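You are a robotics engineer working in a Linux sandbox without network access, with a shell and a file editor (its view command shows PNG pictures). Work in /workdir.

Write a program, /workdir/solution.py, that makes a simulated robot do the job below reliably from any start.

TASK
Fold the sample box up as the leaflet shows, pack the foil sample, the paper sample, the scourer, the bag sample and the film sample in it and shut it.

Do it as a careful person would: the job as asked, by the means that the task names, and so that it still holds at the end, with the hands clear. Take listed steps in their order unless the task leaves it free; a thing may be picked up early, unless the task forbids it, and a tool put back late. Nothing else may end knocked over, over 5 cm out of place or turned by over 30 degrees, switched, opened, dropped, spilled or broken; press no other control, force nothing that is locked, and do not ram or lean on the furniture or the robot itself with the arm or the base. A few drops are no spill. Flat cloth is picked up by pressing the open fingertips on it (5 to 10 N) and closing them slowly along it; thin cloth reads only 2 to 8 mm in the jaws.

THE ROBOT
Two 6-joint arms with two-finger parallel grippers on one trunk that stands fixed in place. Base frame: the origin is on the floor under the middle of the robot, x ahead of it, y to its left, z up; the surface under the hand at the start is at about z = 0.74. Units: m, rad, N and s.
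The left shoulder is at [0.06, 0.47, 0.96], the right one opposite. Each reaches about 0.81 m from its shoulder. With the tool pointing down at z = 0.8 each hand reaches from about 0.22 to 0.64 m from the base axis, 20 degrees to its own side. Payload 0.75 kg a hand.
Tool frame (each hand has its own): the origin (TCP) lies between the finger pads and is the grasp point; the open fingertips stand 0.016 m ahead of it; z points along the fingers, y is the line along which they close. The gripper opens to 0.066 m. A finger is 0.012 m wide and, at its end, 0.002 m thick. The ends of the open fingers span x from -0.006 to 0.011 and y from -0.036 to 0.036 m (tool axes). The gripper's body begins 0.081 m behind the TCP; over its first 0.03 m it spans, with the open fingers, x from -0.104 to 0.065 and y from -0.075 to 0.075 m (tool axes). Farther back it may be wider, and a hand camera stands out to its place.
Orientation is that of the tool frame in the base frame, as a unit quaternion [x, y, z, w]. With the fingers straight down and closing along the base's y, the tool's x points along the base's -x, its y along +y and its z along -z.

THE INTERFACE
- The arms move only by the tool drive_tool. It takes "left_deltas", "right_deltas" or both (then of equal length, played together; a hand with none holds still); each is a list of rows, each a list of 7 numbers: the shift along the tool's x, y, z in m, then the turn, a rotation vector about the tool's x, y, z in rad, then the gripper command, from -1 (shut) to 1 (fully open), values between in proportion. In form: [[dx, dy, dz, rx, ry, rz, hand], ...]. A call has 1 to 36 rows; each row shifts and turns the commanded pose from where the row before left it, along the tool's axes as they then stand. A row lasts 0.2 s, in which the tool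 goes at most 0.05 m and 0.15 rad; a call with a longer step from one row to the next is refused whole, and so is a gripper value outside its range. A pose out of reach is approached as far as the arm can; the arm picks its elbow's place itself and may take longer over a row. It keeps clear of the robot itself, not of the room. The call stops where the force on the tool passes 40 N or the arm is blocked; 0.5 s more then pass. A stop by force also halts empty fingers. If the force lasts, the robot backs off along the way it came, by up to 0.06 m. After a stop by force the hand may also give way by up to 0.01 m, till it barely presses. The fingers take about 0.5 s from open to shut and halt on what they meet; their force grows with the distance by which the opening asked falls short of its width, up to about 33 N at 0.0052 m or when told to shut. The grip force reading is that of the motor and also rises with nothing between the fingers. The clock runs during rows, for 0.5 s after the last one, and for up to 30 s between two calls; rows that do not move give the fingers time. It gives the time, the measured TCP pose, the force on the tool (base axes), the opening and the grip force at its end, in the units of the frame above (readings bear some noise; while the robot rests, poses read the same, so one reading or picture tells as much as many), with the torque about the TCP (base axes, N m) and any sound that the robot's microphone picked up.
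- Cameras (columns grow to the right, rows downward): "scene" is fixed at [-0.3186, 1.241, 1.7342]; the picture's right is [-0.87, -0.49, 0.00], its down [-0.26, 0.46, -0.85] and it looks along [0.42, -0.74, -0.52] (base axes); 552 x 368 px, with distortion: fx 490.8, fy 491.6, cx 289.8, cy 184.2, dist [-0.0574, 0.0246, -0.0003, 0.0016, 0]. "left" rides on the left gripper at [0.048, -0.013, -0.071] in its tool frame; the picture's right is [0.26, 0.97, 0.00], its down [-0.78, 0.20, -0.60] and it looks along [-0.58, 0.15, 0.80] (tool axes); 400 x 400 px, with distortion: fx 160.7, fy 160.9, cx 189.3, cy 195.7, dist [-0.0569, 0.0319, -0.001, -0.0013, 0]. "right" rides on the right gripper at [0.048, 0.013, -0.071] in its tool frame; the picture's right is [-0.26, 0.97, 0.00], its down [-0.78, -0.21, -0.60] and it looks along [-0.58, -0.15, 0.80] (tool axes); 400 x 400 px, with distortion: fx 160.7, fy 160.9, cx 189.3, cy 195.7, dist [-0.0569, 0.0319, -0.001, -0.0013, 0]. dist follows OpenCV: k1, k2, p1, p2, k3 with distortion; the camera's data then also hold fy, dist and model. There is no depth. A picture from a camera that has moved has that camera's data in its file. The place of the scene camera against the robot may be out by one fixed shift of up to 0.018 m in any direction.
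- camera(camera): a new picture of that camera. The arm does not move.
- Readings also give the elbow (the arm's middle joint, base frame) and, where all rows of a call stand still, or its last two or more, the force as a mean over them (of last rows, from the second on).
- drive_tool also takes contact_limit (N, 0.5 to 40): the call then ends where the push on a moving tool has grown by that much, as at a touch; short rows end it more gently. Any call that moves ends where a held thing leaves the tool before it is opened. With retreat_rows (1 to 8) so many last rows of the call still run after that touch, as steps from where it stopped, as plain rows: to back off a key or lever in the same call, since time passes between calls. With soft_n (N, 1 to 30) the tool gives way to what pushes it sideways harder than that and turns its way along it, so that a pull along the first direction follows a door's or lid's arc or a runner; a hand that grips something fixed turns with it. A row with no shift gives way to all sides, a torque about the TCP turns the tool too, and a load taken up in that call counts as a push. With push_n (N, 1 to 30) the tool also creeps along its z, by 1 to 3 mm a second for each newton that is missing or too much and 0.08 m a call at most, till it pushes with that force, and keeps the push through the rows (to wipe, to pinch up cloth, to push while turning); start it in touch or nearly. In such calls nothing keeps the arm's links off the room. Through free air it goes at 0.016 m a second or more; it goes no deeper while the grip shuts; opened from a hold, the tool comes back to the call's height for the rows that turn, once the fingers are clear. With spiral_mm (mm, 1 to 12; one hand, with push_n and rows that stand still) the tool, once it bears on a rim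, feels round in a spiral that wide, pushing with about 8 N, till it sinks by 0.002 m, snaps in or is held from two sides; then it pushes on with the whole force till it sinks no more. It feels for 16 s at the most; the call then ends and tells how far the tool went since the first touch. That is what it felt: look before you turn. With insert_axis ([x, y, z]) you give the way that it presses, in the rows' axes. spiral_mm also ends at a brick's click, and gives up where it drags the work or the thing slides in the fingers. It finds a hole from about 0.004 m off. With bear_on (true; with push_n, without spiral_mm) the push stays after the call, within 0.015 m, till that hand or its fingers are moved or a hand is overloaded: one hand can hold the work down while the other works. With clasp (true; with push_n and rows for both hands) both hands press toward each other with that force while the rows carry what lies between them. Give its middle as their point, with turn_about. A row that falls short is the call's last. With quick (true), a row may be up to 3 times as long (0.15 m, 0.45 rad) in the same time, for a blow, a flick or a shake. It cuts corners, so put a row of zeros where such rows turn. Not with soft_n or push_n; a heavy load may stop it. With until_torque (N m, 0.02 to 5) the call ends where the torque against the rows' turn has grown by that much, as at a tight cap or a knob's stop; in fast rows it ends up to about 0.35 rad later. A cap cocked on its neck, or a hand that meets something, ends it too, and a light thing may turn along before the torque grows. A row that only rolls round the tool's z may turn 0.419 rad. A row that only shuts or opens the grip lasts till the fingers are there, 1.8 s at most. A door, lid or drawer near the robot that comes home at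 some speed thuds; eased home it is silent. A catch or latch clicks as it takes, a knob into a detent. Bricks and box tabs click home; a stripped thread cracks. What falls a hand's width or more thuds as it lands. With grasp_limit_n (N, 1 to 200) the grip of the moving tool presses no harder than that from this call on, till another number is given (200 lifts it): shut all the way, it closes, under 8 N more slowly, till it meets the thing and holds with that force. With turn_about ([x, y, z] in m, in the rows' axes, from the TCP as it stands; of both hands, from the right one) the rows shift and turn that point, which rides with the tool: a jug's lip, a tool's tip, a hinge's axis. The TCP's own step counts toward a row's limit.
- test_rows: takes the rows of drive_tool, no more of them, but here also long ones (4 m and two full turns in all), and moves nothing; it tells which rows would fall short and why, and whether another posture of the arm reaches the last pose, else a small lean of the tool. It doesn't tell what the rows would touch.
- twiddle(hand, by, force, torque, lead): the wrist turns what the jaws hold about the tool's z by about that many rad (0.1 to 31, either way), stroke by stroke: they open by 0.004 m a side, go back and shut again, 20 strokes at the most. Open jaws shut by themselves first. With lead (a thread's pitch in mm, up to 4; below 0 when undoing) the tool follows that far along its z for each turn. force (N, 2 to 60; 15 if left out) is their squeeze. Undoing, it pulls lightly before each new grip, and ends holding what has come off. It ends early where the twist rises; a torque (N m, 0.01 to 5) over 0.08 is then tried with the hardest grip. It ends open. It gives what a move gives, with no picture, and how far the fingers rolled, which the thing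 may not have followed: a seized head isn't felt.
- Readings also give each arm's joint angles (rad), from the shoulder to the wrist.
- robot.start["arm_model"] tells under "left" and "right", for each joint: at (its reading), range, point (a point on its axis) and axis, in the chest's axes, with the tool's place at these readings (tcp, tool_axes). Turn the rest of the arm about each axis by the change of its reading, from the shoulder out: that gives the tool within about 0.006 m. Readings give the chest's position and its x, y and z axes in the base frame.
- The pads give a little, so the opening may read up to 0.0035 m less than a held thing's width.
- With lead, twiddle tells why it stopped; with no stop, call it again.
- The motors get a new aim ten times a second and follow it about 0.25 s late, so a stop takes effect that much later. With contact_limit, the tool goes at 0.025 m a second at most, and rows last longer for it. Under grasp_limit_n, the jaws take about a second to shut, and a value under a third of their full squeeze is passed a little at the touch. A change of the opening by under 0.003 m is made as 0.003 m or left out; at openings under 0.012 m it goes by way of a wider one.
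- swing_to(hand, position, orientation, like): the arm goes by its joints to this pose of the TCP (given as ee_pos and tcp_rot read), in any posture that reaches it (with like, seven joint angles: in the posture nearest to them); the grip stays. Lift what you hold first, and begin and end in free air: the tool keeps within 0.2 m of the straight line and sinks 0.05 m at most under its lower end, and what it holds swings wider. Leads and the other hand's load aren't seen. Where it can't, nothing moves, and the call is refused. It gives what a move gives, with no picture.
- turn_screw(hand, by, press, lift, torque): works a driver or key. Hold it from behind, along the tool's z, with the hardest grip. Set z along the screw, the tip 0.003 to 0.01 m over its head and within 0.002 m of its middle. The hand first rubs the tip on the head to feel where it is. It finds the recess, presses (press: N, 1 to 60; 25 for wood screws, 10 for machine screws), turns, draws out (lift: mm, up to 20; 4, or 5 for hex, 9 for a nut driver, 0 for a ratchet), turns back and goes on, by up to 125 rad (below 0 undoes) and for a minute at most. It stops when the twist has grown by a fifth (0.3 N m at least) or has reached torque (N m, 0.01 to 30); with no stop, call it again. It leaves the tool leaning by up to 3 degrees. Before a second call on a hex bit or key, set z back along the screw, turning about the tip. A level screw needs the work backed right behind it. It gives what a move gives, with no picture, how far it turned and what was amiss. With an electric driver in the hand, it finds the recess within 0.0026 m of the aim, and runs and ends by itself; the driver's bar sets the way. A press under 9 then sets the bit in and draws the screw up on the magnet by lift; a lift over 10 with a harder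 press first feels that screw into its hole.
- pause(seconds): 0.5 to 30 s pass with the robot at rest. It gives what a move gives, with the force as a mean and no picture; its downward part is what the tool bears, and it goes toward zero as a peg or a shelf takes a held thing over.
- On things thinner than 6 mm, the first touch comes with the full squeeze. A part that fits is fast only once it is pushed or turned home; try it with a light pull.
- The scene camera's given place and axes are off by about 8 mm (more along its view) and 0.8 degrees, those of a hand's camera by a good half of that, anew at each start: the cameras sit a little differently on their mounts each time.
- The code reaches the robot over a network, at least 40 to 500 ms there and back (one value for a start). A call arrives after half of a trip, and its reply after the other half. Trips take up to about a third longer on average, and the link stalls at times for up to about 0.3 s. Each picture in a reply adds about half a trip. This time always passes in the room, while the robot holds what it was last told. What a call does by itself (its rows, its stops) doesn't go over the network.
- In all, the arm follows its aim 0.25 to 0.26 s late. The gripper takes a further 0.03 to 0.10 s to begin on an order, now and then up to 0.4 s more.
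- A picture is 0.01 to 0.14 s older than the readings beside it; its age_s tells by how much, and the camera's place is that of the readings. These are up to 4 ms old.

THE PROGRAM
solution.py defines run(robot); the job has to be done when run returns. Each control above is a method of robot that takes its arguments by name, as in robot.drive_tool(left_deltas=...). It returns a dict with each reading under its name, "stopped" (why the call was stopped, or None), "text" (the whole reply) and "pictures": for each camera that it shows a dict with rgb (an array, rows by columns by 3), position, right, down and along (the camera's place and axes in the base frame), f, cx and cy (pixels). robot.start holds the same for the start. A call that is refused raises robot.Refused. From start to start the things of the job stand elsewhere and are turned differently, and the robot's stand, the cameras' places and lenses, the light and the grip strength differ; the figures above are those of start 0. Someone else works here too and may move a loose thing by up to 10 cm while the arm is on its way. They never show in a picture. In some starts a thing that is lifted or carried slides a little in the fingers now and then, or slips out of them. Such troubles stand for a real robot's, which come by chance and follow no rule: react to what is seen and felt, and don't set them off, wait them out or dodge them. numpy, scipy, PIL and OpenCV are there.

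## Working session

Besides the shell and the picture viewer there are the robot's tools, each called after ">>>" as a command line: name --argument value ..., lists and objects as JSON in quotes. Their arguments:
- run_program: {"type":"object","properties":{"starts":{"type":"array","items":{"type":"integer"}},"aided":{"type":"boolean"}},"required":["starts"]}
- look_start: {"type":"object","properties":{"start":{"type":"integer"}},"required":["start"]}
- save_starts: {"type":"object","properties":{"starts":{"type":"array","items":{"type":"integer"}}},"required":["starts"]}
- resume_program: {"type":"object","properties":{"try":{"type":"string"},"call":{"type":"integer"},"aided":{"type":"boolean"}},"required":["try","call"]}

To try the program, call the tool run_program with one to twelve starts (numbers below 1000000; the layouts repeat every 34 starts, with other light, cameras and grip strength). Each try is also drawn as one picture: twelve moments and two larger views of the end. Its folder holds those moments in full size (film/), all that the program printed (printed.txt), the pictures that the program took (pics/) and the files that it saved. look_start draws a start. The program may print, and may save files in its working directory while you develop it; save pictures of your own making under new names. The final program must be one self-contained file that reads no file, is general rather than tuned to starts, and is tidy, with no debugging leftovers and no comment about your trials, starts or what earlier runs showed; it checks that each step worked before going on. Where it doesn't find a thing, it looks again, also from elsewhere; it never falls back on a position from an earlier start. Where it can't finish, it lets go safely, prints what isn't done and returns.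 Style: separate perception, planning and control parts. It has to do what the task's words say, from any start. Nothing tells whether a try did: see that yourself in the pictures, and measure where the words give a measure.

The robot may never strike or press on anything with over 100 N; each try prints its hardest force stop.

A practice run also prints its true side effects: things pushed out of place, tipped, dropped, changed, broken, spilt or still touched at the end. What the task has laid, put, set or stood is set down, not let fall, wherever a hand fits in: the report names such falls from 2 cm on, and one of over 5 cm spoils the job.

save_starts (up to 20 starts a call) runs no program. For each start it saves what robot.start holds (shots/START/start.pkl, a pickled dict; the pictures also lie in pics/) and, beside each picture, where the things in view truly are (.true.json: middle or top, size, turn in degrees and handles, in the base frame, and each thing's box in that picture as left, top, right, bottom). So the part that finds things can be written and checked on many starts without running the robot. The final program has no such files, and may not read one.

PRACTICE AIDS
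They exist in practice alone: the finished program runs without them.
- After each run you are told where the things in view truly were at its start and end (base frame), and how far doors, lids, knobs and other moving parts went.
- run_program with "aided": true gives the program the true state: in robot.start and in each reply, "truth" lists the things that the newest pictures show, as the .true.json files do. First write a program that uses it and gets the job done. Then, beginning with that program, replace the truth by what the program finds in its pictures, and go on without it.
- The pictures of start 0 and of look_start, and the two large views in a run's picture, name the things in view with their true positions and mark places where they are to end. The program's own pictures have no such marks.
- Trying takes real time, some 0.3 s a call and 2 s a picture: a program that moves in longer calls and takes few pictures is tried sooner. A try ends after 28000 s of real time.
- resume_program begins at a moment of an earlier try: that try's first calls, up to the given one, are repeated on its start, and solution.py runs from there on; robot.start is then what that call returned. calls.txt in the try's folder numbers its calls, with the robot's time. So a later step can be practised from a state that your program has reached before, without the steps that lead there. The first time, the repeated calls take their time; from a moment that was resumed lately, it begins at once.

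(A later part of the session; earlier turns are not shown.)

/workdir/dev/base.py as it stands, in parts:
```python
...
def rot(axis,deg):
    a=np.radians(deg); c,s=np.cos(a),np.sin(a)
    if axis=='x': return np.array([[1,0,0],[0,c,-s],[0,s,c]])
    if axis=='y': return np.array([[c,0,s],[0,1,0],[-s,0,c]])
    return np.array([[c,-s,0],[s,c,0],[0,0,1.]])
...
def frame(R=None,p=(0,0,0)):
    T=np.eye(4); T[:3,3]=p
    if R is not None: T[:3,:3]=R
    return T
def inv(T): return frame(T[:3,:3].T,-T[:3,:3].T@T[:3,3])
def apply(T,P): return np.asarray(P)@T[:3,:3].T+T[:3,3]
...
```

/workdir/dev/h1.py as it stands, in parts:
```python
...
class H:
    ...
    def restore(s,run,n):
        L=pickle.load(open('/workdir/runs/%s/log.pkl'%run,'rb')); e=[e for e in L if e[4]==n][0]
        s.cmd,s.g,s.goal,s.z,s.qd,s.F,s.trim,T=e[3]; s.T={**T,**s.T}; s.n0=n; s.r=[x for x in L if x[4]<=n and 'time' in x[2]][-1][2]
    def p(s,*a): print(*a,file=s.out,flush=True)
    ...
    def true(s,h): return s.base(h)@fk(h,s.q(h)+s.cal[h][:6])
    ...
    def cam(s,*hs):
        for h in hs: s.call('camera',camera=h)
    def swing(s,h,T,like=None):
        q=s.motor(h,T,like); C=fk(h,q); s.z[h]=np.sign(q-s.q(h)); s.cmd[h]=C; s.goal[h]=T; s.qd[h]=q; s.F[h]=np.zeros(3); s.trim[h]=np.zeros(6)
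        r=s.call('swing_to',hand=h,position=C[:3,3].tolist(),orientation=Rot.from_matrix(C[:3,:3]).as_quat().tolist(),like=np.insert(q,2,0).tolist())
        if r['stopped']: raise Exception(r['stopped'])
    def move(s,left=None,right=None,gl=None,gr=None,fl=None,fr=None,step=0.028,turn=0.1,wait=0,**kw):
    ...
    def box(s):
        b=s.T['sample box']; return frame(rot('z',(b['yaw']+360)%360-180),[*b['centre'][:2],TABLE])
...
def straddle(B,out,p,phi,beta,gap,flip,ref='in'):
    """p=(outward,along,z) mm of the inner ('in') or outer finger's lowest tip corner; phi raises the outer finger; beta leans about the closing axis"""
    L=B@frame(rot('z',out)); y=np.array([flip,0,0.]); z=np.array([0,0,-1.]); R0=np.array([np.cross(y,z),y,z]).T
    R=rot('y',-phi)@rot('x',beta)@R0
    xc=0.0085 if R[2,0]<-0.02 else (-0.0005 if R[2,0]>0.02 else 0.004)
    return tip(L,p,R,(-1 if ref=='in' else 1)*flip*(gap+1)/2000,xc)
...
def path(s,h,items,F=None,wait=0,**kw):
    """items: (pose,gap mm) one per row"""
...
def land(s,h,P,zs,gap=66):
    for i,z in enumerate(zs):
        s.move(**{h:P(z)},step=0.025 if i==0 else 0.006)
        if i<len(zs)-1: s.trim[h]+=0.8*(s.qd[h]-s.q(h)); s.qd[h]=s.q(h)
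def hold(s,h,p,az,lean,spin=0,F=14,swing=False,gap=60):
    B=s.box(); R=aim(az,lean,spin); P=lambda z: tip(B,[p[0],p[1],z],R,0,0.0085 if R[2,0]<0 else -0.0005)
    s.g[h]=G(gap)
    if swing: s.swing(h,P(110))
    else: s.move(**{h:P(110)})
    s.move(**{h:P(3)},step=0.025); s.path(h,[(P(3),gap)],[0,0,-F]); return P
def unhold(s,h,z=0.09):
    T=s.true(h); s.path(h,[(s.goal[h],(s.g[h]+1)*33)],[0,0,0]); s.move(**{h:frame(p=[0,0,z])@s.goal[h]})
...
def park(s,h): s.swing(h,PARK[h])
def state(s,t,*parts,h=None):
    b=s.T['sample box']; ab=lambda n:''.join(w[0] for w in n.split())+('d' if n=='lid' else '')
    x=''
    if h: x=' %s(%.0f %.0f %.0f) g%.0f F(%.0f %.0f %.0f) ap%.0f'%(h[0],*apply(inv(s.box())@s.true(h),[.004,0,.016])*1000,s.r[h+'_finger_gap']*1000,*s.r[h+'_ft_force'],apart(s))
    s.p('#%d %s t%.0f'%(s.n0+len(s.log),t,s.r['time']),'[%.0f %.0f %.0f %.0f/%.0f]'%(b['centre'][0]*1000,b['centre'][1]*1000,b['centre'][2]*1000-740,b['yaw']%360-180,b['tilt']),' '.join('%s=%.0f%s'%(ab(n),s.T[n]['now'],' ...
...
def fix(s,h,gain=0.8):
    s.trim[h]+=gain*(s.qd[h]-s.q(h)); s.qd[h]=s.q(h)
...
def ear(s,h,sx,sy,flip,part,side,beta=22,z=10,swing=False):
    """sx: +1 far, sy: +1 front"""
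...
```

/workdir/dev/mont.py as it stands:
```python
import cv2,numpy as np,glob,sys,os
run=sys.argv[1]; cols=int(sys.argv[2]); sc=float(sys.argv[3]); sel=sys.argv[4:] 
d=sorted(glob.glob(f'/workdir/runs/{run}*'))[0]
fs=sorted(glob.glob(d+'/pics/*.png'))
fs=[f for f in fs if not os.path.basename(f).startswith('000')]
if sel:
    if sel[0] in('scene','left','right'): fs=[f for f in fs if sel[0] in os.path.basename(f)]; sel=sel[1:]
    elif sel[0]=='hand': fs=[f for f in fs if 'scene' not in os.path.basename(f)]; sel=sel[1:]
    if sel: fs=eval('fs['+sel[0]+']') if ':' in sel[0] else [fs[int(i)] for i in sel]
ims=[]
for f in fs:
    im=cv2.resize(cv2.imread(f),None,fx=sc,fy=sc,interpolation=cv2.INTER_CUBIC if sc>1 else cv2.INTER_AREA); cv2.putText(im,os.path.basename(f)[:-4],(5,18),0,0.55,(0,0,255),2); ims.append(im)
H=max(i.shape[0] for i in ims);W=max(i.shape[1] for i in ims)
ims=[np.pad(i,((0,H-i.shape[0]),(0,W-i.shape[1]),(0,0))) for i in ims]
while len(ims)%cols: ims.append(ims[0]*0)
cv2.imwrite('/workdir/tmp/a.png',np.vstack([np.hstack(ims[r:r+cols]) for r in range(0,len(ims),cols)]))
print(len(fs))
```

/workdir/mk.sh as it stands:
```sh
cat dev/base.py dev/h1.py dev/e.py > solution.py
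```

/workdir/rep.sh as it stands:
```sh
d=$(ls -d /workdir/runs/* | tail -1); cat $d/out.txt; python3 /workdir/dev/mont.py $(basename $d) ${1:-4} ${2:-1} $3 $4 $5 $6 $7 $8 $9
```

>>> resume_program --try "runs/038_start8" --call 77 --aided true

```text
start 8: the program ran to its end; ended at 234 s after 69 calls; force stops 0; side effects: none; picture: runs/044_start8/film.png
truly, at the start (base frame, m): sample box middle [0.435, 0.021, 0.741], turned -179.0 degrees; foil sample middle [0.352, 0.297, 0.751], turned -5.0 degrees; sample box inside top [0.435, 0.019, 0.743], turned -179.0 degrees; paper sample middle [0.37, 0.386, 0.751], turned -163.0 degrees; scourer middle [0.618, -0.522, 0.751], turned 153.0 degrees; bag sample middle [0.338, -0.469, 0.753], turned 20.0 degrees; film sample middle [0.549, -0.414, 0.753], turned 32.0 degrees; sample box lid flap middle [0.439, -0.315, 0.741], turned to 0.0 degrees (shut 90.0, open 0.0); sample box lid middle [0.437, -0.208, 0.741], turned to 0.0 degrees (shut 90.0, open 0.0); sample box left lid wing middle [0.563, -0.21, 0.741], turned to 0.0 degrees (shut 90.0, open 0.0); sample box right lid wing middle [0.311, -0.213, 0.741], turned to 0.0 degrees (shut 90.0, open 0.0); sample box right side middle [0.298, 0.019, 0.741], turned to 0.0 degrees (shut 90.0, open 0.0); sample box right front ear middle [0.297, 0.134, 0.741], turned to -0.0 degrees (shut 90.0, open 0.0); sample box back wall middle [0.436, -0.096, 0.741], turned to -0.0 degrees (shut 90.0, open 0.0); sample box front wall middle [0.433, 0.137, 0.741], turned to -0.0 degrees (shut 90.0, open 0.0); sample box right back ear middle [0.3, -0.096, 0.741], turned to 0.0 degrees (shut 90.0, open 0.0)
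truly, at the end (base frame, m): sample box middle [0.447, 0.028, 0.742], turned 175.0 degrees; foil sample middle [0.352, 0.297, 0.751], turned -5.0 degrees; sample box inside top [0.447, 0.026, 0.743], turned 175.0 degrees; paper sample middle [0.37, 0.386, 0.751], turned -163.0 degrees; scourer middle [0.618, -0.522, 0.751], turned 153.0 degrees; bag sample middle [0.338, -0.469, 0.753], turned 20.0 degrees; film sample middle [0.549, -0.414, 0.753], turned 32.0 degrees; sample box inner wall middle [0.463, 0.205, 0.745], turned to 1.0 degrees (shut 90.0, open 0.0); sample box wall top middle [0.46, 0.175, 0.742], turned to 5.1 degrees (shut 90.0, open 0.0); sample box front wall middle [0.457, 0.145, 0.742], turned to -0.2 degrees (shut 90.0, open 0.0); sample box left front ear middle [0.543, 0.112, 0.775], turned to 78.1 degrees (shut 90.0, open 0.0); sample box right front ear middle [0.36, 0.133, 0.778], turned to 66.8 degrees (shut 90.0, open 0.0); sample box left side middle [0.562, 0.018, 0.768], turned to 75.8 degrees (shut 90.0, open 0.0); sample box lid flap middle [0.418, -0.306, 0.746], turned to 0.2 degrees (shut 90.0, open 0.0); sample box right side middle [0.327, 0.039, 0.767], turned to 66.0 degrees (shut 90.0, open 0.0); sample box lid middle [0.427, -0.199, 0.745], turned to -2.1 degrees (shut 90.0, open 0.0)
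truly, parts that move: sample box lid flap turns from 90 (shut) to 0 (open) degrees: 0 at the start, 0 to 0.2 on the way, 0.2 at the end; sample box lid turns from 90 (shut) to 0 (open) degrees: 0 at the start, -2.1 to 1.3 on the way, -2.1 at the end; sample box left lid wing turns from 90 (shut) to 0 (open) degrees: 0 at the start, 0 to 1.1 on the way, 1.1 at the end; sample box right lid wing turns from 90 (shut) to 0 (open) degrees: 0 at the start, 0 to 0.1 on the way, 0.1 at the end; sample box right side turns from 90 (shut) to 0 (open) degrees: 0 at the start, 0 to 121.3 on the way, 66 at the end; sample box right front ear turns from 90 (shut) to 0 (open) degrees: -0 at the start, -0 to 126.5 on the way, 66.8 at the end; sample box back wall turns from 90 (shut) to 0 (open) degrees: -0 at the start, -0.5 to 22 on the way, 2.6 at the end; sample box front wall turns from 90 (shut) to 0 (open) degrees: -0 at the start, -4.2 to 5.1 on the way, -0.2 at the end
```

```bash
cd /workdir; sh rep.sh 3 0.8 scene
```

```text
#90 58.6 | 15: g58.3/5 11/14 F17 | 30: g54.3/4 22/20 F20 | 45: g36.2/0 5/10 F21 t143 [432 30 60 -4/11] rs=5 rfe=4
#97 60 t157 [446 22 1 -2/0] rs=25 rfe=5 l(-125 80 23) g66 F(-24 17 5) ap99
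#98 140 t159 [456 15 1 -6/0] rs=106 rfe=5 l(-66 73 43) g66 F(-17 9 7) ap60
#99 end t160 [456 15 2 -6/0] rs=109 rfe=5 l(-68 74 28) g66 F(-21 11 19) ap55
#100 end t161 [456 15 2 -6/0] rs=115 rfe=4 l(-67 73 27) g66 F(-11 2 22) ap56
#101 end t163 [456 15 1 -6/0] rs=121 rfe=1 l(-66 76 24) g66 F(-11 5 16) ap53
#102 off t165 [456 16 1 -6/0] rs=66 rfe=4 l(-115 74 88) g66 F(2 -0 -10) ap90
#105 down t170 [456 16 1 -6/0] rfe=4 rs=66 l(-110 127 11) g46 F(3 0 6) ap100
#106 90 t172 [456 16 1 -6/0] rfe=97 rs=75 l(-42 86 11) g43 F(-14 10 4) ap21
#107 110 t173 [456 16 1 -6/0] rfe=115 rs=72 l(-43 73 10) g43 F(-15 13 4) ap14
#108 back t175 [456 16 1 -6/0] rfe=57 rs=66 l(-98 140 9) g43 F(13 -8 -8) ap99
#109 90 t177 [455 17 1 -6/0] rfe=93 rs=66 l(-96 89 10) g56 F(-15 20 11) ap70
#110 130 t178 [453 13 1 3/0] rfe=105 rs=70 l(-91 82 7) g66 F(-12 24 10) ap58
#111 crimp t180 [454 8 1 7/0] rfe=126 rs=92 l(-92 71 10) g39 F(-17 15 7) ap47
#113 off t183 [453 9 1 7/0] rfe=126? rs=92? l(-69 131 99) g66 F(-2 1 -10) ap96
#122 down t198 [447 18 1 7/0] rbe=4 rs=92? r(-110 -128 10) g44 F(-3 -3 5) ap110
#123 90 t200 [446 18 1 7/0] rbe=96 rs=92? r(-42 -88 10) g44 F(-15 -12 5) ap32
#124 110 t201 [446 18 1 7/0] rbe=115 rs=92? r(-43 -72 10) g44 F(-16 -13 4) ap25
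#125 back t203 [446 18 1 7/0] rbe=57 rs=92? r(-97 -139 11) g44 F(13 8 -8) ap108
#126 90 t204 [446 19 1 6/0] rbe=94 rs=92? r(-93 -91 11) g56 F(-13 -19 7) ap79
#127 130 t206 [442 26 1 -2/0] rbe=104 rs=92? r(-93 -84 9) g66 F(-12 -21 8) ap67
#128 crimp t208 [446 31 1 -6/0] rbe=121 rs=92? r(-93 -78 9) g38 F(-18 -18 7) ap58
#130 off t211 [449 33 1 -5/0] rbe=121? rs=66 r(-76 -140 99) g66 F(-3 -1 -9) ap115
#134 done t215 [447 28 1 -5/0] rs=66 rfe=67 rbe=65
#145 61.8 | 15: g60.8/6 -0/11/10 F23 | 30: g55.6/9 -0/21/14 F23 | 33: g55.6/7 -0/21/17 F26 t234 [447 28 2 -5/0] fw=-0 wt=5 iw=1
5
```

```bash
cd /workdir; cat > dev/h2.py <<'E'

def lift(s,h,out,hinge,w,along,flip,parts,lim=8,press=20,clear=3,top=30,swing=True,phi0=-2.8,rise=0):
    B=s.box(); a=67-clear-w; s.trim[h]*=0
    def P(z,phi,gap=64): return straddle(B,out,[hinge-a,along,z],phi,0,gap,flip)
    s.g[h]=1
    if swing: s.swing(h,P(100,phi0,66))
    land(s,h,lambda z:P(z,phi0,66),(20,3))
    s.path(h,[(P(3,phi0,66),66)],[0,0,-press]); g=50
    s.path(h,[(P(3,phi0),g)],wait=3,grasp_limit_n=lim*.65); log=['%.1f'%(s.r[h+'_finger_gap']*1000)]
    for ps in ((-1,1,3,5,7.5,10,12.5,15),np.arange(18,min(top,30)+.1,3),np.arange(33,top+.1,3)):
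        if not len(ps): continue
        s.path(h,[(P(3+2*np.sin(np.radians(max(p,0))),p),g) for p in ps],np.array([0,0,-press]),grasp_limit_n=lim)
        log.append('%g: g%.1f/%.0f %s F%.0f'%(ps[-1],s.r[h+'_finger_gap']*1000,s.r[h+'_grasp_force'],'/'.join('%.0f'%s.T[n]['now'] for n in parts),np.linalg.norm(s.r[h+'_ft_force'])))
        if s.r[h+'_finger_gap']<0.052: break
    top=ps[-1] if len(ps) else top
    s.path(h,[(P(6,top),g),(P(10,top),g),(P(14,top),66),(P(20,top),66),(P(30,top),66)],[0,0,0]); s.move(**{h:P(70,0)}); state(s,' | '.join(log),*parts)
def other(h): return 'left' if h=='right' else 'right'
def sweep(s,h,out,hinge,w,along,beta,flip,parts,phi=-5,phi1=None,pre=5,end=(-36,17),swing=False,n=3):
    B=s.box(); th=np.radians(s.T[parts[0]]['now']); s.trim[h]*=0; s.g[h]=1; k=w/55.4; H0=s.true(other(h)); phi1=phi if phi1 is None else phi1
    def Q(u,z,phi=phi): return straddle(B,out,[hinge+u,along,z],phi,beta,66,flip,'out')
    def r(t):
        D=s.true(other(h))@inv(H0); e=apply(D,B[:3,3])-B[:3,3]; d=(s.true(other(h))-H0)[:3,3]
        state(s,t+' hold(%.0f %.0f)'%(d[0]*1000,d[1]*1000),*parts,h=h)
    z0=max(w*np.sin(th)-13,1.5)
    if swing: s.swing(h,Q(w+8,80))
    else: s.move(**{h:Q(w+8,70)})
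    land(s,h,lambda z:Q(w+8,z),(22,z0)); r('down')
    u0=w*np.cos(th)-pre+(w*np.sin(th)-z0)*np.tan(np.radians(phi))
    s.move(**{h:[Q(u0,z0)]},step=0.008); r('in')
    s.move(**{h:[Q(w*np.cos(t)-pre+13*np.sin(np.radians(phi)),max(z0,min(w*np.sin(t)-13,30*k))) for t in np.radians([25,35,45,60]) if t>th]},step=0.008); r('60')
    fix(s,h,0.6); s.move(**{h:[Q(0,34*k,(phi+phi1)/2),Q(-20*k,38*k,phi1),Q(-31*k,30*k,phi1)]},step=0.015); r('140')
    for i in range(n): fix(s,h); s.move(**{h:Q(end[0]*k,end[1]*k,phi1)},step=0.01); r('end')
    s.trim[h]*=0; s.move(**{h:[Q(-22*k,42*k,phi1),Q(8,44*k,phi1),Q(14,85,phi1)]},step=0.025); r('off')
E
echo 'cat dev/base.py dev/h1.py dev/h2.py dev/e.py > solution.py' > mk.sh
cat > dev/e.py <<'E'

def exp(s):
    s.restore('038_start8',77); s.cam('scene')
    park(s,'right')
    lift(s,'left',180,109,53.6,-112,-1,['right side','right front ear'],top=30)
    hold(s,'right',(50,-15),80,24,swing=True,F=20,gap=50)
    sweep(s,'left',180,109,55.4,-40,20,-1,['right side','right front ear'],phi=-25,phi1=-10,swing=True)
    s.cam('scene')
    if s.T['right side']['now']<70: return
    unhold(s,'right',.03); hold(s,'right',(-40,-58),80,24,F=20,gap=40)
    ear(s,'left',-1,1,-1,'right front ear','right side')
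E
sh mk.sh; python3 dev/dry.py 038_start8 77 | tail -3; cut -c1-150 tmp/dry/out.txt
```

```text
MOCK jump left [-0.04  0.02 -0.04  0.47  0.01 -0.49] [ 0.99  0.45  1.99 -0.3   0.2  -0.26]
dry ok 35
#88 60.0 | 15: g60.0/0 0/1 F9 | 30: g60.0/0 0/1 F9 t16 [420 30 2 -3/0] rs=0 rfe=1
#94 down hold(0 0) t25 [420 30 2 -3/0] rs=0 rfe=1 l(-138 31 21) g66 F(-2 3 -8) ap93
#95 in hold(0 0) t26 [420 30 2 -3/0] rs=0 rfe=1 l(-126 31 21) g66 F(-2 3 -8) ap84
#96 60 hold(0 0) t28 [420 30 2 -3/0] rs=0 rfe=1 l(-90 32 54) g66 F(-2 3 -8) ap58
#97 140 hold(0 0) t30 [420 30 2 -3/0] rs=0 rfe=1 l(-44 35 37) g66 F(-2 3 -8) ap18
#98 end hold(0 0) t31 [420 30 2 -3/0] rs=0 rfe=1 l(-38 35 25) g66 F(-2 3 -8) ap14
#99 end hold(0 0) t32 [420 30 2 -3/0] rs=0 rfe=1 l(-42 37 27) g66 F(-2 3 -8) ap16
#100 end hold(0 0) t33 [420 30 2 -3/0] rs=0 rfe=1 l(-38 35 22) g66 F(-2 3 -8) ap14
#101 off hold(0 0) t35 [420 30 2 -3/0] rs=0 rfe=1 l(-86 28 115) g66 F(-2 3 -8) ap63
```

```bash
cd /workdir; sed -i "s/hold(s,'right',(50,-15),80,24/hold(s,'right',(55,-30),85,28/; s/109,55.4,-40,20,-1/109,55.4,-50,8,-1/" dev/e.py; sh mk.sh; python3 dev/dry.py 038_start8 77 | tail -3; cut -c1-150 tmp/dry/out.txt | tail -5
```

```text
dry ok 35
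#97 140 hold(0 0) t30 [420 30 2 -3/0] rs=0 rfe=1 l(-42 43 38) g66 F(-2 3 -8) ap26
#98 end hold(0 0) t31 [420 30 2 -3/0] rs=0 rfe=1 l(-39 45 24) g66 F(-2 3 -8) ap24
#99 end hold(0 0) t32 [420 30 2 -3/0] rs=0 rfe=1 l(-43 47 22) g66 F(-2 3 -8) ap27
#100 end hold(0 0) t33 [420 30 2 -3/0] rs=0 rfe=1 l(-38 44 25) g66 F(-2 3 -8) ap23
#101 off hold(0 0) t35 [420 30 2 -3/0] rs=0 rfe=1 l(-86 37 114) g66 F(-2 3 -8) ap72
```

>>> resume_program --try "runs/038_start8" --call 77 --aided true

```text
start 8: the program ran to its end; ended at 162 s after 25 calls; force stops 0; side effects: trial box is still touched; picture: runs/045_start8/film.png
truly, at the start (base frame, m): sample box middle [0.435, 0.021, 0.741], turned -179.0 degrees; foil sample middle [0.352, 0.297, 0.751], turned -5.0 degrees; sample box inside top [0.435, 0.019, 0.743], turned -179.0 degrees; paper sample middle [0.37, 0.386, 0.751], turned -163.0 degrees; scourer middle [0.618, -0.522, 0.751], turned 153.0 degrees; bag sample middle [0.338, -0.469, 0.753], turned 20.0 degrees; film sample middle [0.549, -0.414, 0.753], turned 32.0 degrees; sample box lid flap middle [0.439, -0.315, 0.741], turned to 0.0 degrees (shut 90.0, open 0.0); sample box lid middle [0.437, -0.208, 0.741], turned to 0.0 degrees (shut 90.0, open 0.0); sample box left lid wing middle [0.563, -0.21, 0.741], turned to 0.0 degrees (shut 90.0, open 0.0); sample box right lid wing middle [0.311, -0.213, 0.741], turned to 0.0 degrees (shut 90.0, open 0.0); sample box right side middle [0.298, 0.019, 0.741], turned to 0.0 degrees (shut 90.0, open 0.0); sample box right front ear middle [0.297, 0.134, 0.741], turned to -0.0 degrees (shut 90.0, open 0.0); sample box back wall middle [0.436, -0.096, 0.741], turned to -0.0 degrees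 (shut 90.0, open 0.0); sample box front wall middle [0.433, 0.137, 0.741], turned to -0.0 degrees (shut 90.0, open 0.0); sample box right back ear middle [0.3, -0.096, 0.741], turned to 0.0 degrees (shut 90.0, open 0.0)
truly, at the end (base frame, m): sample box middle [0.419, 0.029, 0.741], turned 176.0 degrees; foil sample middle [0.352, 0.297, 0.751], turned -5.0 degrees; sample box inside top [0.419, 0.028, 0.743], turned 176.0 degrees; paper sample middle [0.37, 0.386, 0.751], turned -163.0 degrees; scourer middle [0.618, -0.522, 0.751], turned 153.0 degrees; bag sample middle [0.338, -0.469, 0.753], turned 20.0 degrees; film sample middle [0.549, -0.414, 0.753], turned 32.0 degrees; sample box left side middle [0.535, 0.022, 0.768], turned to 75.8 degrees (shut 90.0, open 0.0); sample box left back ear middle [0.501, -0.067, 0.775], turned to 79.6 degrees (shut 90.0, open 0.0); sample box back wall middle [0.412, -0.087, 0.741], turned to 0.0 degrees (shut 90.0, open 0.0); sample box left front ear middle [0.513, 0.115, 0.775], turned to 78.6 degrees (shut 90.0, open 0.0); sample box right side middle [0.283, 0.038, 0.744], turned to 4.4 degrees (shut 90.0, open 0.0); sample box right front ear middle [0.291, 0.153, 0.745], turned to 3.4 degrees (shut 90.0, open 0.0); sample box front wall middle [0.427, 0.146, 0.742], turned to 0.0 degrees (shut 90.0, open 0.0); sample box wall top middle [0.429, 0.177, 0.742], turned to 0.1 degrees (shut 90.0, open 0.0); sample box inner wall middle [0.431, 0.207, 0.742], turned to -0.0 degrees (shut 90.0, open 0.0)
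truly, parts that move: sample box lid flap turns from 90 (shut) to 0 (open) degrees: 0 at the start, 0 to 0 on the way, 0 at the end; sample box lid turns from 90 (shut) to 0 (open) degrees: 0 at the start, 0 to 0.1 on the way, 0.1 at the end; sample box left lid wing turns from 90 (shut) to 0 (open) degrees: 0 at the start, 0 to 0 on the way, 0 at the end; sample box right lid wing turns from 90 (shut) to 0 (open) degrees: 0 at the start, 0 to 0 on the way, 0 at the end; sample box right side turns from 90 (shut) to 0 (open) degrees: 0 at the start, 0 to 12.1 on the way, 4.4 at the end; sample box right front ear turns from 90 (shut) to 0 (open) degrees: -0 at the start, -0 to 12.4 on the way, 3.4 at the end; sample box back wall turns from 90 (shut) to 0 (open) degrees: -0 at the start, -0.2 to -0 on the way, 0 at the end; sample box front wall turns from 90 (shut) to 0 (open) degrees: -0 at the start, -0 to -0 on the way, 0 at the end
```

```bash
cd /workdir; sh rep.sh 3 0.8 scene
```

```text
#88 58.3 | 15: g57.8/6 12/12 F15 | 30: g49.7/0 4/3 F19 t140 [420 30 2 -4/0] rs=4 rfe=3
STOP None ["left hand out of reach, approached as far as the arm can: row 4 (row 4: the arm would meet the robot's body; short by 0.007 m and 0.0 rad)"]
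STOP None ["left hand out of reach, approached as far as the arm can: row 2 (row 2: the arm would meet the robot's body; short by 0.005 m and 0.0 rad)"]
#94 down hold(-0 -0) t149 [420 30 1 -4/0] rs=4 rfe=3 l(-144 44 44) g66 F(1 -2 5) ap120
STOP None ["left hand out of reach, approached as far as the arm can: row 3 (row 3: the arm would meet the robot's body; short by 0.004 m and 0.0 rad)"]
#95 in hold(-0 -0) t151 [420 30 1 -4/0] rs=4 rfe=3 l(-141 42 39) g66 F(-4 10 6) ap117
#96 60 hold(0 -1) t154 [420 30 1 -4/0] rs=4 rfe=3 l(-94 42 46) g66 F(-8 12 3) ap85
#97 140 hold(-0 -1) t156 [419 30 1 -4/0] rs=4 rfe=3 l(-42 39 41) g66 F(-12 13 2) ap26
#98 end hold(-0 -1) t157 [419 29 1 -4/0] rs=4 rfe=3 l(-39 46 24) g66 F(-10 10 4) ap31
#99 end hold(-0 -1) t158 [419 29 1 -4/0] rs=4 rfe=3 l(-39 47 22) g66 F(10 -14 -4) ap33
#100 end hold(-0 -1) t159 [419 29 1 -4/0] rs=4 rfe=3 l(-40 49 22) g66 F(8 -8 -7) ap34
#101 off hold(-1 -1) t161 [419 29 1 -4/0] rs=4 rfe=3 l(-87 44 94) g66 F(-1 2 -9) ap71
2
```

```bash
cd /workdir; cat > dev/e.py <<'E'

def exp(s):
    s.restore('045_start8',88); s.cam('scene'); P=['right side','right front ear']
    for i in range(3):
        lift(s,'left',180,109,53.6,-112,-1,P,top=39,swing=False,lim=9)
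        if s.T[P[0]]['now']>12: break
    hold(s,'right',(55,-30),85,28,swing=True,F=20,gap=50)
    sweep(s,'left',180,109,55.4,-50,10,-1,P,phi=-5,swing=False)
    s.cam('scene')
    if s.T['right side']['now']<70: return
    unhold(s,'right',.03); hold(s,'right',(-40,-58),80,24,F=20,gap=40)
    ear(s,'left',-1,1,-1,'right front ear','right side')
E
sh mk.sh; python3 dev/dry.py 045_start8 88 | tail -3; cut -c1-150 tmp/dry/out.txt | tail -5
```

```text
dry ok 57
#125 140 hold(0 0) t52 [420 30 2 -4/0] rs=4 rfe=3 l(-42 46 34) g66 F(11 -14 -5) ap23
#126 end hold(0 0) t53 [420 30 2 -4/0] rs=4 rfe=3 l(-38 44 21) g66 F(11 -14 -5) ap21
#127 end hold(0 0) t54 [420 30 2 -4/0] rs=4 rfe=3 l(-42 47 22) g66 F(11 -14 -5) ap23
#128 end hold(0 0) t55 [420 30 2 -4/0] rs=4 rfe=3 l(-38 44 19) g66 F(11 -14 -5) ap21
#129 off hold(0 0) t57 [420 30 2 -4/0] rs=4 rfe=3 l(-88 42 93) g66 F(11 -14 -5) ap65
```

>>> resume_program --try "runs/045_start8" --call 88 --aided true

```text
start 8: the program ran to its end; ended at 185 s after 30 calls; force stops 1, the hardest at 40 N; side effects: trial box is still touched; trial box front is still touched; trial box right front ear is still touched; picture: runs/046_start8/film.png
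truly, at the start (base frame, m): sample box middle [0.435, 0.021, 0.741], turned -179.0 degrees; foil sample middle [0.352, 0.297, 0.751], turned -5.0 degrees; sample box inside top [0.435, 0.019, 0.743], turned -179.0 degrees; paper sample middle [0.37, 0.386, 0.751], turned -163.0 degrees; scourer middle [0.618, -0.522, 0.751], turned 153.0 degrees; bag sample middle [0.338, -0.469, 0.753], turned 20.0 degrees; film sample middle [0.549, -0.414, 0.753], turned 32.0 degrees; sample box lid flap middle [0.439, -0.315, 0.741], turned to 0.0 degrees (shut 90.0, open 0.0); sample box lid middle [0.437, -0.208, 0.741], turned to 0.0 degrees (shut 90.0, open 0.0); sample box left lid wing middle [0.563, -0.21, 0.741], turned to 0.0 degrees (shut 90.0, open 0.0); sample box right lid wing middle [0.311, -0.213, 0.741], turned to 0.0 degrees (shut 90.0, open 0.0); sample box right side middle [0.298, 0.019, 0.741], turned to 0.0 degrees (shut 90.0, open 0.0); sample box right front ear middle [0.297, 0.134, 0.741], turned to -0.0 degrees (shut 90.0, open 0.0); sample box back wall middle [0.436, -0.096, 0.741], turned to -0.0 degrees (shut 90.0, open 0.0); sample box front wall middle [0.433, 0.137, 0.741], turned to -0.0 degrees (shut 90.0, open 0.0); sample box right back ear middle [0.3, -0.096, 0.741], turned to 0.0 degrees (shut 90.0, open 0.0)
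truly, at the end (base frame, m): sample box middle [0.466, 0.034, 0.775], turned 177.0 degrees; foil sample middle [0.352, 0.297, 0.751], turned -5.0 degrees; sample box inside top [0.466, 0.032, 0.776], turned 177.0 degrees; paper sample middle [0.37, 0.386, 0.751], turned -163.0 degrees; scourer middle [0.618, -0.522, 0.751], turned 153.0 degrees; bag sample middle [0.338, -0.469, 0.753], turned 20.0 degrees; film sample middle [0.549, -0.414, 0.753], turned 32.0 degrees; sample box right front ear middle [0.338, 0.15, 0.82], turned to -1.3 degrees (shut 90.0, open 0.0); sample box left side middle [0.583, 0.02, 0.793], turned to 75.7 degrees (shut 90.0, open 0.0); sample box left back ear middle [0.549, -0.067, 0.775], turned to 79.4 degrees (shut 90.0, open 0.0); sample box back wall middle [0.459, -0.079, 0.749], turned to 15.9 degrees (shut 90.0, open 0.0); sample box right side middle [0.331, 0.04, 0.788], turned to 10.5 degrees (shut 90.0, open 0.0); sample box left front ear middle [0.561, 0.107, 0.828], turned to 78.5 degrees (shut 90.0, open 0.0); sample box front wall middle [0.474, 0.147, 0.804], turned to -10.0 degrees (shut 90.0, open 0.0); sample box wall top middle [0.476, 0.177, 0.807], turned to 0.2 degrees (shut 90.0, open 0.0); sample box inner wall middle [0.477, 0.207, 0.811], turned to -0.0 degrees (shut 90.0, open 0.0)
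truly, parts that move: sample box lid flap turns from 90 (shut) to 0 (open) degrees: 0 at the start, 0 to 0 on the way, 0 at the end; sample box lid turns from 90 (shut) to 0 (open) degrees: 0 at the start, 0 to 2.2 on the way, 2.2 at the end; sample box left lid wing turns from 90 (shut) to 0 (open) degrees: 0 at the start, 0 to 0 on the way, 0 at the end; sample box right lid wing turns from 90 (shut) to 0 (open) degrees: 0 at the start, 0 to 0.1 on the way, 0.1 at the end; sample box right side turns from 90 (shut) to 0 (open) degrees: 0 at the start, 0 to 38.3 on the way, 10.5 at the end; sample box right front ear turns from 90 (shut) to 0 (open) degrees: -0 at the start, -4.4 to 19.1 on the way, -1.3 at the end; sample box back wall turns from 90 (shut) to 0 (open) degrees: -0 at the start, -0.8 to 16.7 on the way, 15.9 at the end; sample box front wall turns from 90 (shut) to 0 (open) degrees: -0 at the start, -13.1 to 3.6 on the way, -10 at the end
```

```bash
cd /workdir; sh rep.sh 3 0.8 scene
```

```text
STOP stopped in row 1 (left hand): the held thing left the tool; the commanded pose is now the measured one []
#98 58.3 | 15: g57.2/8 19/13 F17 | 30: g53.2/5 31/18 F22 | 39: g51.6/4 38/19 F26 t155 [434 26 61 -5/11] rs=11 rfe=1
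#105 57.0 | 15: g50.0/0 7/9 F18 t167 [449 25 55 -5/9] rs=7 rfe=2
#112 52.7 | 15: g49.1/0 11/9 F20 t178 [465 25 56 -4/8] rs=7 rfe=1
STOP stopped in row 1 (right hand): the force on the tool passed its limit at 40 N (the readings are from after the stop); the commanded pose is now the measured one []
EXC force
2
```

```bash
cd /workdir; cat > dev/e.py <<'E'

def exp(s):
    s.restore('038_start8',77); s.cam('scene'); P=['right side','right front ear']
    park(s,'right')
    for i in range(4):
        lift(s,'left',180,109,55.4,-55,-1,P,top=30 if i==0 else 39,swing=i==0,lim=8,press=22)
        if s.T[P[0]]['now']>12: break
    if s.T[P[0]]['now']<10: return
    hold(s,'right',(55,-30),85,28,swing=True,F=20,gap=50)
    sweep(s,'left',180,109,55.4,-50,10,-1,P,phi=-5,swing=False)
    s.cam('scene')
    if s.T['right side']['now']<70: return
    unhold(s,'right',.03); hold(s,'right',(-40,-58),80,24,F=20,gap=40)
    ear(s,'left',-1,1,-1,'right front ear','right side')
E
sh mk.sh; python3 dev/dry.py 038_start8 77 | tail -3
```

```text
dry ok 55
```

>>> resume_program --try "runs/038_start8" --call 77 --aided true

```text
start 8: the program ran to its end; ended at 202 s after 49 calls; force stops 0; side effects: trial box is still touched; picture: runs/047_start8/film.png
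truly, at the start (base frame, m): sample box middle [0.435, 0.021, 0.741], turned -179.0 degrees; foil sample middle [0.352, 0.297, 0.751], turned -5.0 degrees; sample box inside top [0.435, 0.019, 0.743], turned -179.0 degrees; paper sample middle [0.37, 0.386, 0.751], turned -163.0 degrees; scourer middle [0.618, -0.522, 0.751], turned 153.0 degrees; bag sample middle [0.338, -0.469, 0.753], turned 20.0 degrees; film sample middle [0.549, -0.414, 0.753], turned 32.0 degrees; sample box lid flap middle [0.439, -0.315, 0.741], turned to 0.0 degrees (shut 90.0, open 0.0); sample box lid middle [0.437, -0.208, 0.741], turned to 0.0 degrees (shut 90.0, open 0.0); sample box left lid wing middle [0.563, -0.21, 0.741], turned to 0.0 degrees (shut 90.0, open 0.0); sample box right lid wing middle [0.311, -0.213, 0.741], turned to 0.0 degrees (shut 90.0, open 0.0); sample box right side middle [0.298, 0.019, 0.741], turned to 0.0 degrees (shut 90.0, open 0.0); sample box right front ear middle [0.297, 0.134, 0.741], turned to -0.0 degrees (shut 90.0, open 0.0); sample box back wall middle [0.436, -0.096, 0.741], turned to -0.0 degrees (shut 90.0, open 0.0); sample box front wall middle [0.433, 0.137, 0.741], turned to -0.0 degrees (shut 90.0, open 0.0); sample box right back ear middle [0.3, -0.096, 0.741], turned to 0.0 degrees (shut 90.0, open 0.0)
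truly, at the end (base frame, m): sample box middle [0.432, 0.021, 0.741], turned 175.0 degrees; foil sample middle [0.352, 0.297, 0.751], turned -5.0 degrees; sample box inside top [0.432, 0.02, 0.743], turned 175.0 degrees; paper sample middle [0.37, 0.386, 0.751], turned -163.0 degrees; scourer middle [0.618, -0.522, 0.751], turned 153.0 degrees; bag sample middle [0.338, -0.469, 0.753], turned 20.0 degrees; film sample middle [0.549, -0.414, 0.753], turned 32.0 degrees; sample box back wall middle [0.423, -0.095, 0.742], turned to 0.0 degrees (shut 90.0, open 0.0); sample box right side middle [0.321, 0.031, 0.769], turned to 85.1 degrees (shut 90.0, open 0.0); sample box right back ear middle [0.297, -0.078, 0.768], turned to -32.5 degrees (shut 90.0, open 0.0); sample box right front ear middle [0.299, 0.113, 0.766], turned to -101.2 degrees (shut 90.0, open 0.0); sample box left back ear middle [0.512, -0.077, 0.775], turned to 79.5 degrees (shut 90.0, open 0.0); sample box front wall middle [0.442, 0.138, 0.742], turned to 0.0 degrees (shut 90.0, open 0.0); sample box wall top middle [0.445, 0.169, 0.742], turned to 0.1 degrees (shut 90.0, open 0.0); sample box left side middle [0.548, 0.012, 0.768], turned to 75.8 degrees (shut 90.0, open 0.0); sample box inner wall middle [0.447, 0.199, 0.742], turned to -0.0 degrees (shut 90.0, open 0.0)
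truly, parts that move: sample box lid flap turns from 90 (shut) to 0 (open) degrees: 0 at the start, 0 to 0 on the way, 0 at the end; sample box lid turns from 90 (shut) to 0 (open) degrees: 0 at the start, 0 to 0 on the way, -0 at the end; sample box left lid wing turns from 90 (shut) to 0 (open) degrees: 0 at the start, 0 to 0 on the way, 0 at the end; sample box right lid wing turns from 90 (shut) to 0 (open) degrees: 0 at the start, 0 to 0 on the way, 0 at the end; sample box right side turns from 90 (shut) to 0 (open) degrees: 0 at the start, 0 to 158.3 on the way, 85.1 at the end; sample box right front ear turns from 90 (shut) to 0 (open) degrees: -0 at the start, -140 to 0.7 on the way, -101.2 at the end; sample box back wall turns from 90 (shut) to 0 (open) degrees: -0 at the start, -0 to 0.1 on the way, 0 at the end; sample box front wall turns from 90 (shut) to 0 (open) degrees: -0 at the start, -0 to 0.1 on the way, 0 at the end
```

```bash
cd /workdir; sh rep.sh 3 0.8 scene
```

```text
#87 63.7 | 15: g50.8/0 0/1 F17 t136 [417 32 2 -3/0] rs=0 rfe=1
#96 57.8 | 15: g57.0/7 18/1 F23 | 30: g54.0/5 34/1 F23 | 39: g52.7/4 42/1 F27 t153 [418 33 1 -3/0] rs=17 rfe=1
#102 down hold(-0 -0) t163 [418 33 1 -3/0] rs=17 rfe=1 l(-139 46 6) g66 F(-1 0 6) ap96
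#103 in hold(-0 -0) t164 [418 33 1 -3/0] rs=16 rfe=1 l(-126 46 4) g66 F(-12 14 6) ap87
#104 60 hold(1 -1) t167 [419 32 1 -3/0] rs=46 rfe=1 l(-112 46 28) g66 F(-19 14 5) ap81
#105 140 hold(1 -1) t169 [420 32 1 -3/0] rs=136 rfe=-1 l(-46 46 35) g66 F(-19 14 6) ap29
#106 end hold(2 -2) t170 [420 31 1 -3/0] rs=144 rfe=-19 l(-40 46 30) g66 F(-20 18 19) ap28
#107 end hold(2 -2) t171 [420 31 1 -3/0] rs=151 rfe=-41 l(-38 46 26) g66 F(-18 17 20) ap29
#108 end hold(2 -2) t172 [420 31 1 -3/0] rs=158 rfe=-69 l(-36 46 21) g66 F(1 -1 15) ap30
#109 off hold(2 -2) t175 [420 31 1 -3/0] rs=86 rfe=-32 l(-91 47 87) g66 F(0 2 -9) ap65
#118 down t188 [420 32 2 -3/0] rfe=-34 rs=82 l(-104 130 13) g45 F(1 4 10) ap69
#119 90 t190 [420 32 1 -3/0] rfe=-33 rs=82 l(-43 86 9) g46 F(-12 11 5) ap5
#120 110 t191 [420 32 1 -3/0] rfe=-33 rs=82 l(-42 73 11) g46 F(-12 10 5) ap-7
#121 back t193 [420 32 1 -3/0] rfe=-33 rs=82 l(-96 138 11) g46 F(12 -7 -8) ap72
#122 90 t195 [420 32 1 -3/0] rfe=-112 rs=85 l(-95 86 10) g56 F(-10 13 5) ap27
#123 130 t196 [420 32 1 -3/0] rfe=-140 rs=83 l(-106 57 9) g66 F(-12 18 6) ap19
#124 crimp t199 [430 23 1 -4/0] rfe=-140 rs=85 l(-120 56 6) g38 F(-18 21 10) ap24
#126 off t202 [432 21 1 -5/0] rfe=-101 rs=85 l(-115 113 100) g66 F(-2 -1 -10) ap90
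3
```

```bash
cd /workdir; cat >> dev/h2.py <<'E'
def sweep(s,h,out,hinge,w,along,beta,flip,parts,phi=-5,pre=5,goal=144,swing=False,n=4):
    B=s.box(); th=np.radians(s.T[parts[0]]['now']); s.trim[h]*=0; s.g[h]=1; k=w/55.4; L=B@frame(rot('z',out))
    def Q(u,z,phi=phi): return straddle(B,out,[hinge+u,along,z],phi,beta,66,flip,'out')
    def angle():
        T=s.true(h); p=apply(inv(L)@T,[0.004,np.sign(T[:3,1]@L[:3,0])*.0335,.016])*1000; u,z=p[0]-hinge,p[2]-1.5
        return np.degrees(np.arctan2(z,u)+np.arcsin(2.5/np.hypot(u,z)))
    r=lambda t: state(s,t+' a%.0f'%angle(),*parts,h=h)
    z0=max(w*np.sin(th)-13,2)
    if swing: s.swing(h,Q(w+8,80))
    else: s.move(**{h:Q(w+8,70)})
    land(s,h,lambda z:Q(w+8,z),(25,z0))
    s.move(**{h:[Q(w*np.cos(th)-pre,z0)]+[Q(w*np.cos(t)-pre,max(z0,min(w*np.sin(t)-13,30*k))) for t in np.radians([25,35,45,60]) if t>th]},step=0.008); r('60')
    fix(s,h,0.6); s.move(**{h:[Q(0,32*k),Q(-20*k,37*k),Q(-33*k,30*k)]},step=0.015); r('140')
    for i in range(n):
        if angle()>goal-2.5: break
        fix(s,h); t=np.radians(goal-3); s.move(**{h:Q(44*k*np.cos(t),44*k*np.sin(t)+1.5)},step=0.01); r('end')
    s.trim[h]*=0; s.move(**{h:[Q(-22*k,42*k),Q(8,44*k),Q(14,85)]},step=0.025); r('off')
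E
cat > dev/e.py <<'E'

def exp(s):
    s.restore('047_start8',96); s.cam('scene'); P=['right side','right front ear']
    hold(s,'right',(55,-30),85,28,swing=True,F=22,gap=50)
    sweep(s,'left',180,109,55.4,-50,10,-1,P,phi=-5,swing=False)
    s.cam('scene')
    if s.T['right side']['now']<70: return
    unhold(s,'right',.02); hold(s,'right',(-35,-68),90,30,F=22,gap=30)
    ear(s,'left',-1,1,-1,'right front ear','right side')
    unhold(s,'right'); park(s,'right')
    hold(s,'left',(-35,68),-90,30,swing=True,F=22,gap=30)
    ear(s,'right',-1,-1,1,'right back ear','right side',swing=True)
    unhold(s,'left'); park(s,'right'); s.cam('scene'); state(s,'done','right side','right front ear','right back ear')
E
sh mk.sh; python3 dev/dry.py 047_start8 96 | tail -3; cut -c1-150 tmp/dry/out.txt | tail -5; sed -i 's/^    if s.T\[.right side.\]\[.now.\]<70: return/    if s.T["right side"]["now"]<70 and type(s.robot).__name__!="Mock": return/' dev/e.py;  sh mk.sh; python3 dev/dry.py 047_start8 96 | tail -3; grep -o 'ap[-0-9]*' tmp/dry/out.txt | tr '\n' ' '
```

```text
dry ok 14
#104 60 a62 t11 [418 33 1 -3/0] rs=17 rfe=1 l(-94 45 34) g66 F(11 -15 -6) ap61
#105 140 a144 t12 [418 33 1 -3/0] rs=17 rfe=1 l(-40 46 34) g66 F(11 -15 -6) ap21
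#106 off a85 t14 [418 33 1 -3/0] rs=17 rfe=1 l(-86 42 92) g66 F(11 -15 -6) ap64
dry ok 64
ap61 ap21 ap64 ap95 ap36 ap24 ap101 ap46 ap33 ap23 ap112 ap94 ap35 ap22 ap103 ap48 ap34 ap23 ap119 
```

>>> resume_program --try "runs/047_start8" --call 96 --aided true

```text
start 8: the program ran to its end; ended at 230 s after 49 calls; force stops 0; side effects: none; picture: runs/048_start8/film.png
truly, at the start (base frame, m): sample box middle [0.435, 0.021, 0.741], turned -179.0 degrees; foil sample middle [0.352, 0.297, 0.751], turned -5.0 degrees; sample box inside top [0.435, 0.019, 0.743], turned -179.0 degrees; paper sample middle [0.37, 0.386, 0.751], turned -163.0 degrees; scourer middle [0.618, -0.522, 0.751], turned 153.0 degrees; bag sample middle [0.338, -0.469, 0.753], turned 20.0 degrees; film sample middle [0.549, -0.414, 0.753], turned 32.0 degrees; sample box lid flap middle [0.439, -0.315, 0.741], turned to 0.0 degrees (shut 90.0, open 0.0); sample box lid middle [0.437, -0.208, 0.741], turned to 0.0 degrees (shut 90.0, open 0.0); sample box left lid wing middle [0.563, -0.21, 0.741], turned to 0.0 degrees (shut 90.0, open 0.0); sample box right lid wing middle [0.311, -0.213, 0.741], turned to 0.0 degrees (shut 90.0, open 0.0); sample box right side middle [0.298, 0.019, 0.741], turned to 0.0 degrees (shut 90.0, open 0.0); sample box right front ear middle [0.297, 0.134, 0.741], turned to -0.0 degrees (shut 90.0, open 0.0); sample box back wall middle [0.436, -0.096, 0.741], turned to -0.0 degrees (shut 90.0, open 0.0); sample box front wall middle [0.433, 0.137, 0.741], turned to -0.0 degrees (shut 90.0, open 0.0); sample box right back ear middle [0.3, -0.096, 0.741], turned to 0.0 degrees (shut 90.0, open 0.0)
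truly, at the end (base frame, m): sample box middle [0.409, 0.033, 0.742], turned 179.0 degrees; foil sample middle [0.352, 0.297, 0.751], turned -5.0 degrees; sample box inside top [0.409, 0.031, 0.743], turned 179.0 degrees; paper sample middle [0.37, 0.386, 0.751], turned -163.0 degrees; scourer middle [0.618, -0.522, 0.751], turned 153.0 degrees; bag sample middle [0.338, -0.469, 0.753], turned 20.0 degrees; film sample middle [0.549, -0.414, 0.753], turned 32.0 degrees; sample box right front ear middle [0.318, 0.133, 0.775], turned to 63.3 degrees (shut 90.0, open 0.0); sample box front wall middle [0.41, 0.15, 0.742], turned to 0.0 degrees (shut 90.0, open 0.0); sample box wall top middle [0.41, 0.18, 0.742], turned to 0.1 degrees (shut 90.0, open 0.0); sample box left front ear middle [0.498, 0.123, 0.775], turned to 78.6 degrees (shut 90.0, open 0.0); sample box right side middle [0.292, 0.034, 0.768], turned to 73.8 degrees (shut 90.0, open 0.0); sample box inner wall middle [0.411, 0.211, 0.742], turned to -0.0 degrees (shut 90.0, open 0.0); sample box left side middle [0.524, 0.031, 0.768], turned to 75.8 degrees (shut 90.0, open 0.0); sample box right back ear middle [0.319, -0.055, 0.776], turned to 84.1 degrees (shut 90.0, open 0.0); sample box left back ear middle [0.495, -0.059, 0.775], turned to 79.6 degrees (shut 90.0, open 0.0)
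truly, parts that move: sample box lid flap turns from 90 (shut) to 0 (open) degrees: 0 at the start, 0 to 0 on the way, 0 at the end; sample box lid turns from 90 (shut) to 0 (open) degrees: 0 at the start, 0 to 0 on the way, 0 at the end; sample box left lid wing turns from 90 (shut) to 0 (open) degrees: 0 at the start, 0 to 0 on the way, 0 at the end; sample box right lid wing turns from 90 (shut) to 0 (open) degrees: 0 at the start, 0 to 0 on the way, 0 at the end; sample box right side turns from 90 (shut) to 0 (open) degrees: 0 at the start, 0 to 138.3 on the way, 73.8 at the end; sample box right front ear turns from 90 (shut) to 0 (open) degrees: -0 at the start, -6.5 to 157.2 on the way, 63.3 at the end; sample box back wall turns from 90 (shut) to 0 (open) degrees: -0 at the start, -0 to -0 on the way, -0 at the end; sample box front wall turns from 90 (shut) to 0 (open) degrees: -0 at the start, -0 to -0 on the way, 0 at the end
```

```bash
cd /workdir; sh rep.sh 3 0.8 scene
```

```text
#104 60 a39 t166 [419 32 1 -3/0] rs=47 rfe=1 l(-112 46 29) g66 F(-21 17 8) ap81
#105 140 a140 t168 [419 32 1 -3/0] rs=136 rfe=-2 l(-46 46 34) g66 F(-20 15 5) ap30
#106 end a142 t169 [419 32 1 -3/0] rs=138 rfe=-6 l(-44 46 33) g66 F(-22 16 5) ap28
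#107 off a82 t171 [419 32 1 -3/0] rs=74 rfe=-1 l(-91 47 87) g66 F(-1 2 -10) ap64
#116 down t184 [421 34 1 -3/0] rfe=-1 rs=73 l(-111 127 10) g45 F(0 0 5) ap92
#117 90 t186 [421 34 1 -3/0] rfe=98 rs=77 l(-44 87 8) g45 F(-12 11 5) ap32
#118 110 t187 [421 34 1 -3/0] rfe=119 rs=75 l(-45 71 10) g45 F(-12 11 4) ap16
#119 back t189 [421 34 1 -3/0] rfe=59 rs=72 l(-99 138 12) g45 F(12 -6 -9) ap97
#120 90 t191 [421 34 1 -3/0] rfe=99 rs=72 l(-97 84 12) g56 F(-10 11 5) ap48
#121 130 t192 [421 34 1 -3/0] rfe=132 rs=68 l(-106 55 11) g66 F(-10 12 6) ap31
#122 crimp t195 [421 34 1 -3/0] rfe=152 rs=83 l(-99 47 12) g28 F(-7 7 6) ap21
#124 off t197 [421 34 1 -3/0] rfe=81 rs=83? l(-100 107 100) g66 F(-2 -0 -10) ap98
#133 down t211 [408 33 1 -1/0] rbe=1? rs=83? r(-109 -129 12) g44 F(-0 -1 5) ap104
#134 90 t214 [408 33 1 -1/0] rbe=1? rs=83? r(-42 -88 10) g44 F(-12 -13 4) ap40
#135 110 t215 [408 33 1 -1/0] rbe=1? rs=83? r(-44 -73 11) g44 F(-11 -13 5) ap25
#136 back t217 [408 33 1 -1/0] rbe=1? rs=83? r(-98 -139 11) g44 F(10 10 -10) ap108
#137 90 t218 [408 33 1 -1/0] rbe=1? rs=83? r(-97 -84 10) g56 F(-9 -13 4) ap60
#138 130 t220 [408 33 1 -1/0] rbe=1? rs=83? r(-107 -55 11) g66 F(-9 -13 4) ap48
#139 crimp t222 [408 33 1 -1/0] rbe=1? rs=83? r(-98 -46 13) g23 F(-9 -11 6) ap36
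#141 off t225 [408 33 1 -1/0] rbe=84 rs=91 r(-97 -105 100) g66 F(-2 -2 -9) ap105
#145 done t229 [409 33 2 -1/0] rs=74 rfe=63 rbe=84
5
```

```bash
cd /workdir; cat > dev/e.py <<'E'

def exp(s):
    s.restore('048_start8',124); s.cam('scene')
    unhold(s,'right'); park(s,'right')
    hold(s,'left',(-10,55),-90,26,swing=True,F=22,gap=4)
    ear(s,'right',-1,-1,1,'right back ear','right side',swing=True)
    unhold(s,'left'); park(s,'right'); s.cam('scene'); state(s,'done','right side','right front ear','right back ear')
    P=['front wall','wall top','inner wall']
    for top in (33,45): lift(s,'left',90,151,52.7,-20,1,P,top=top,swing=top==33,press=22)
    s.cam('scene')
    hold(s,'right',(10,-55),90,28,spin=180,swing=True,F=20,gap=4)
    state(s,'held',*P)
E
sh mk.sh; python3 dev/dry.py 048_start8 124 | tail -3; grep -o 'ap[-0-9]*' tmp/dry/out.txt | tr '\n' ' '
```

```text
dry ok 61
ap88 ap19 ap8 ap95 ap47 ap42 ap31 ap100 
```

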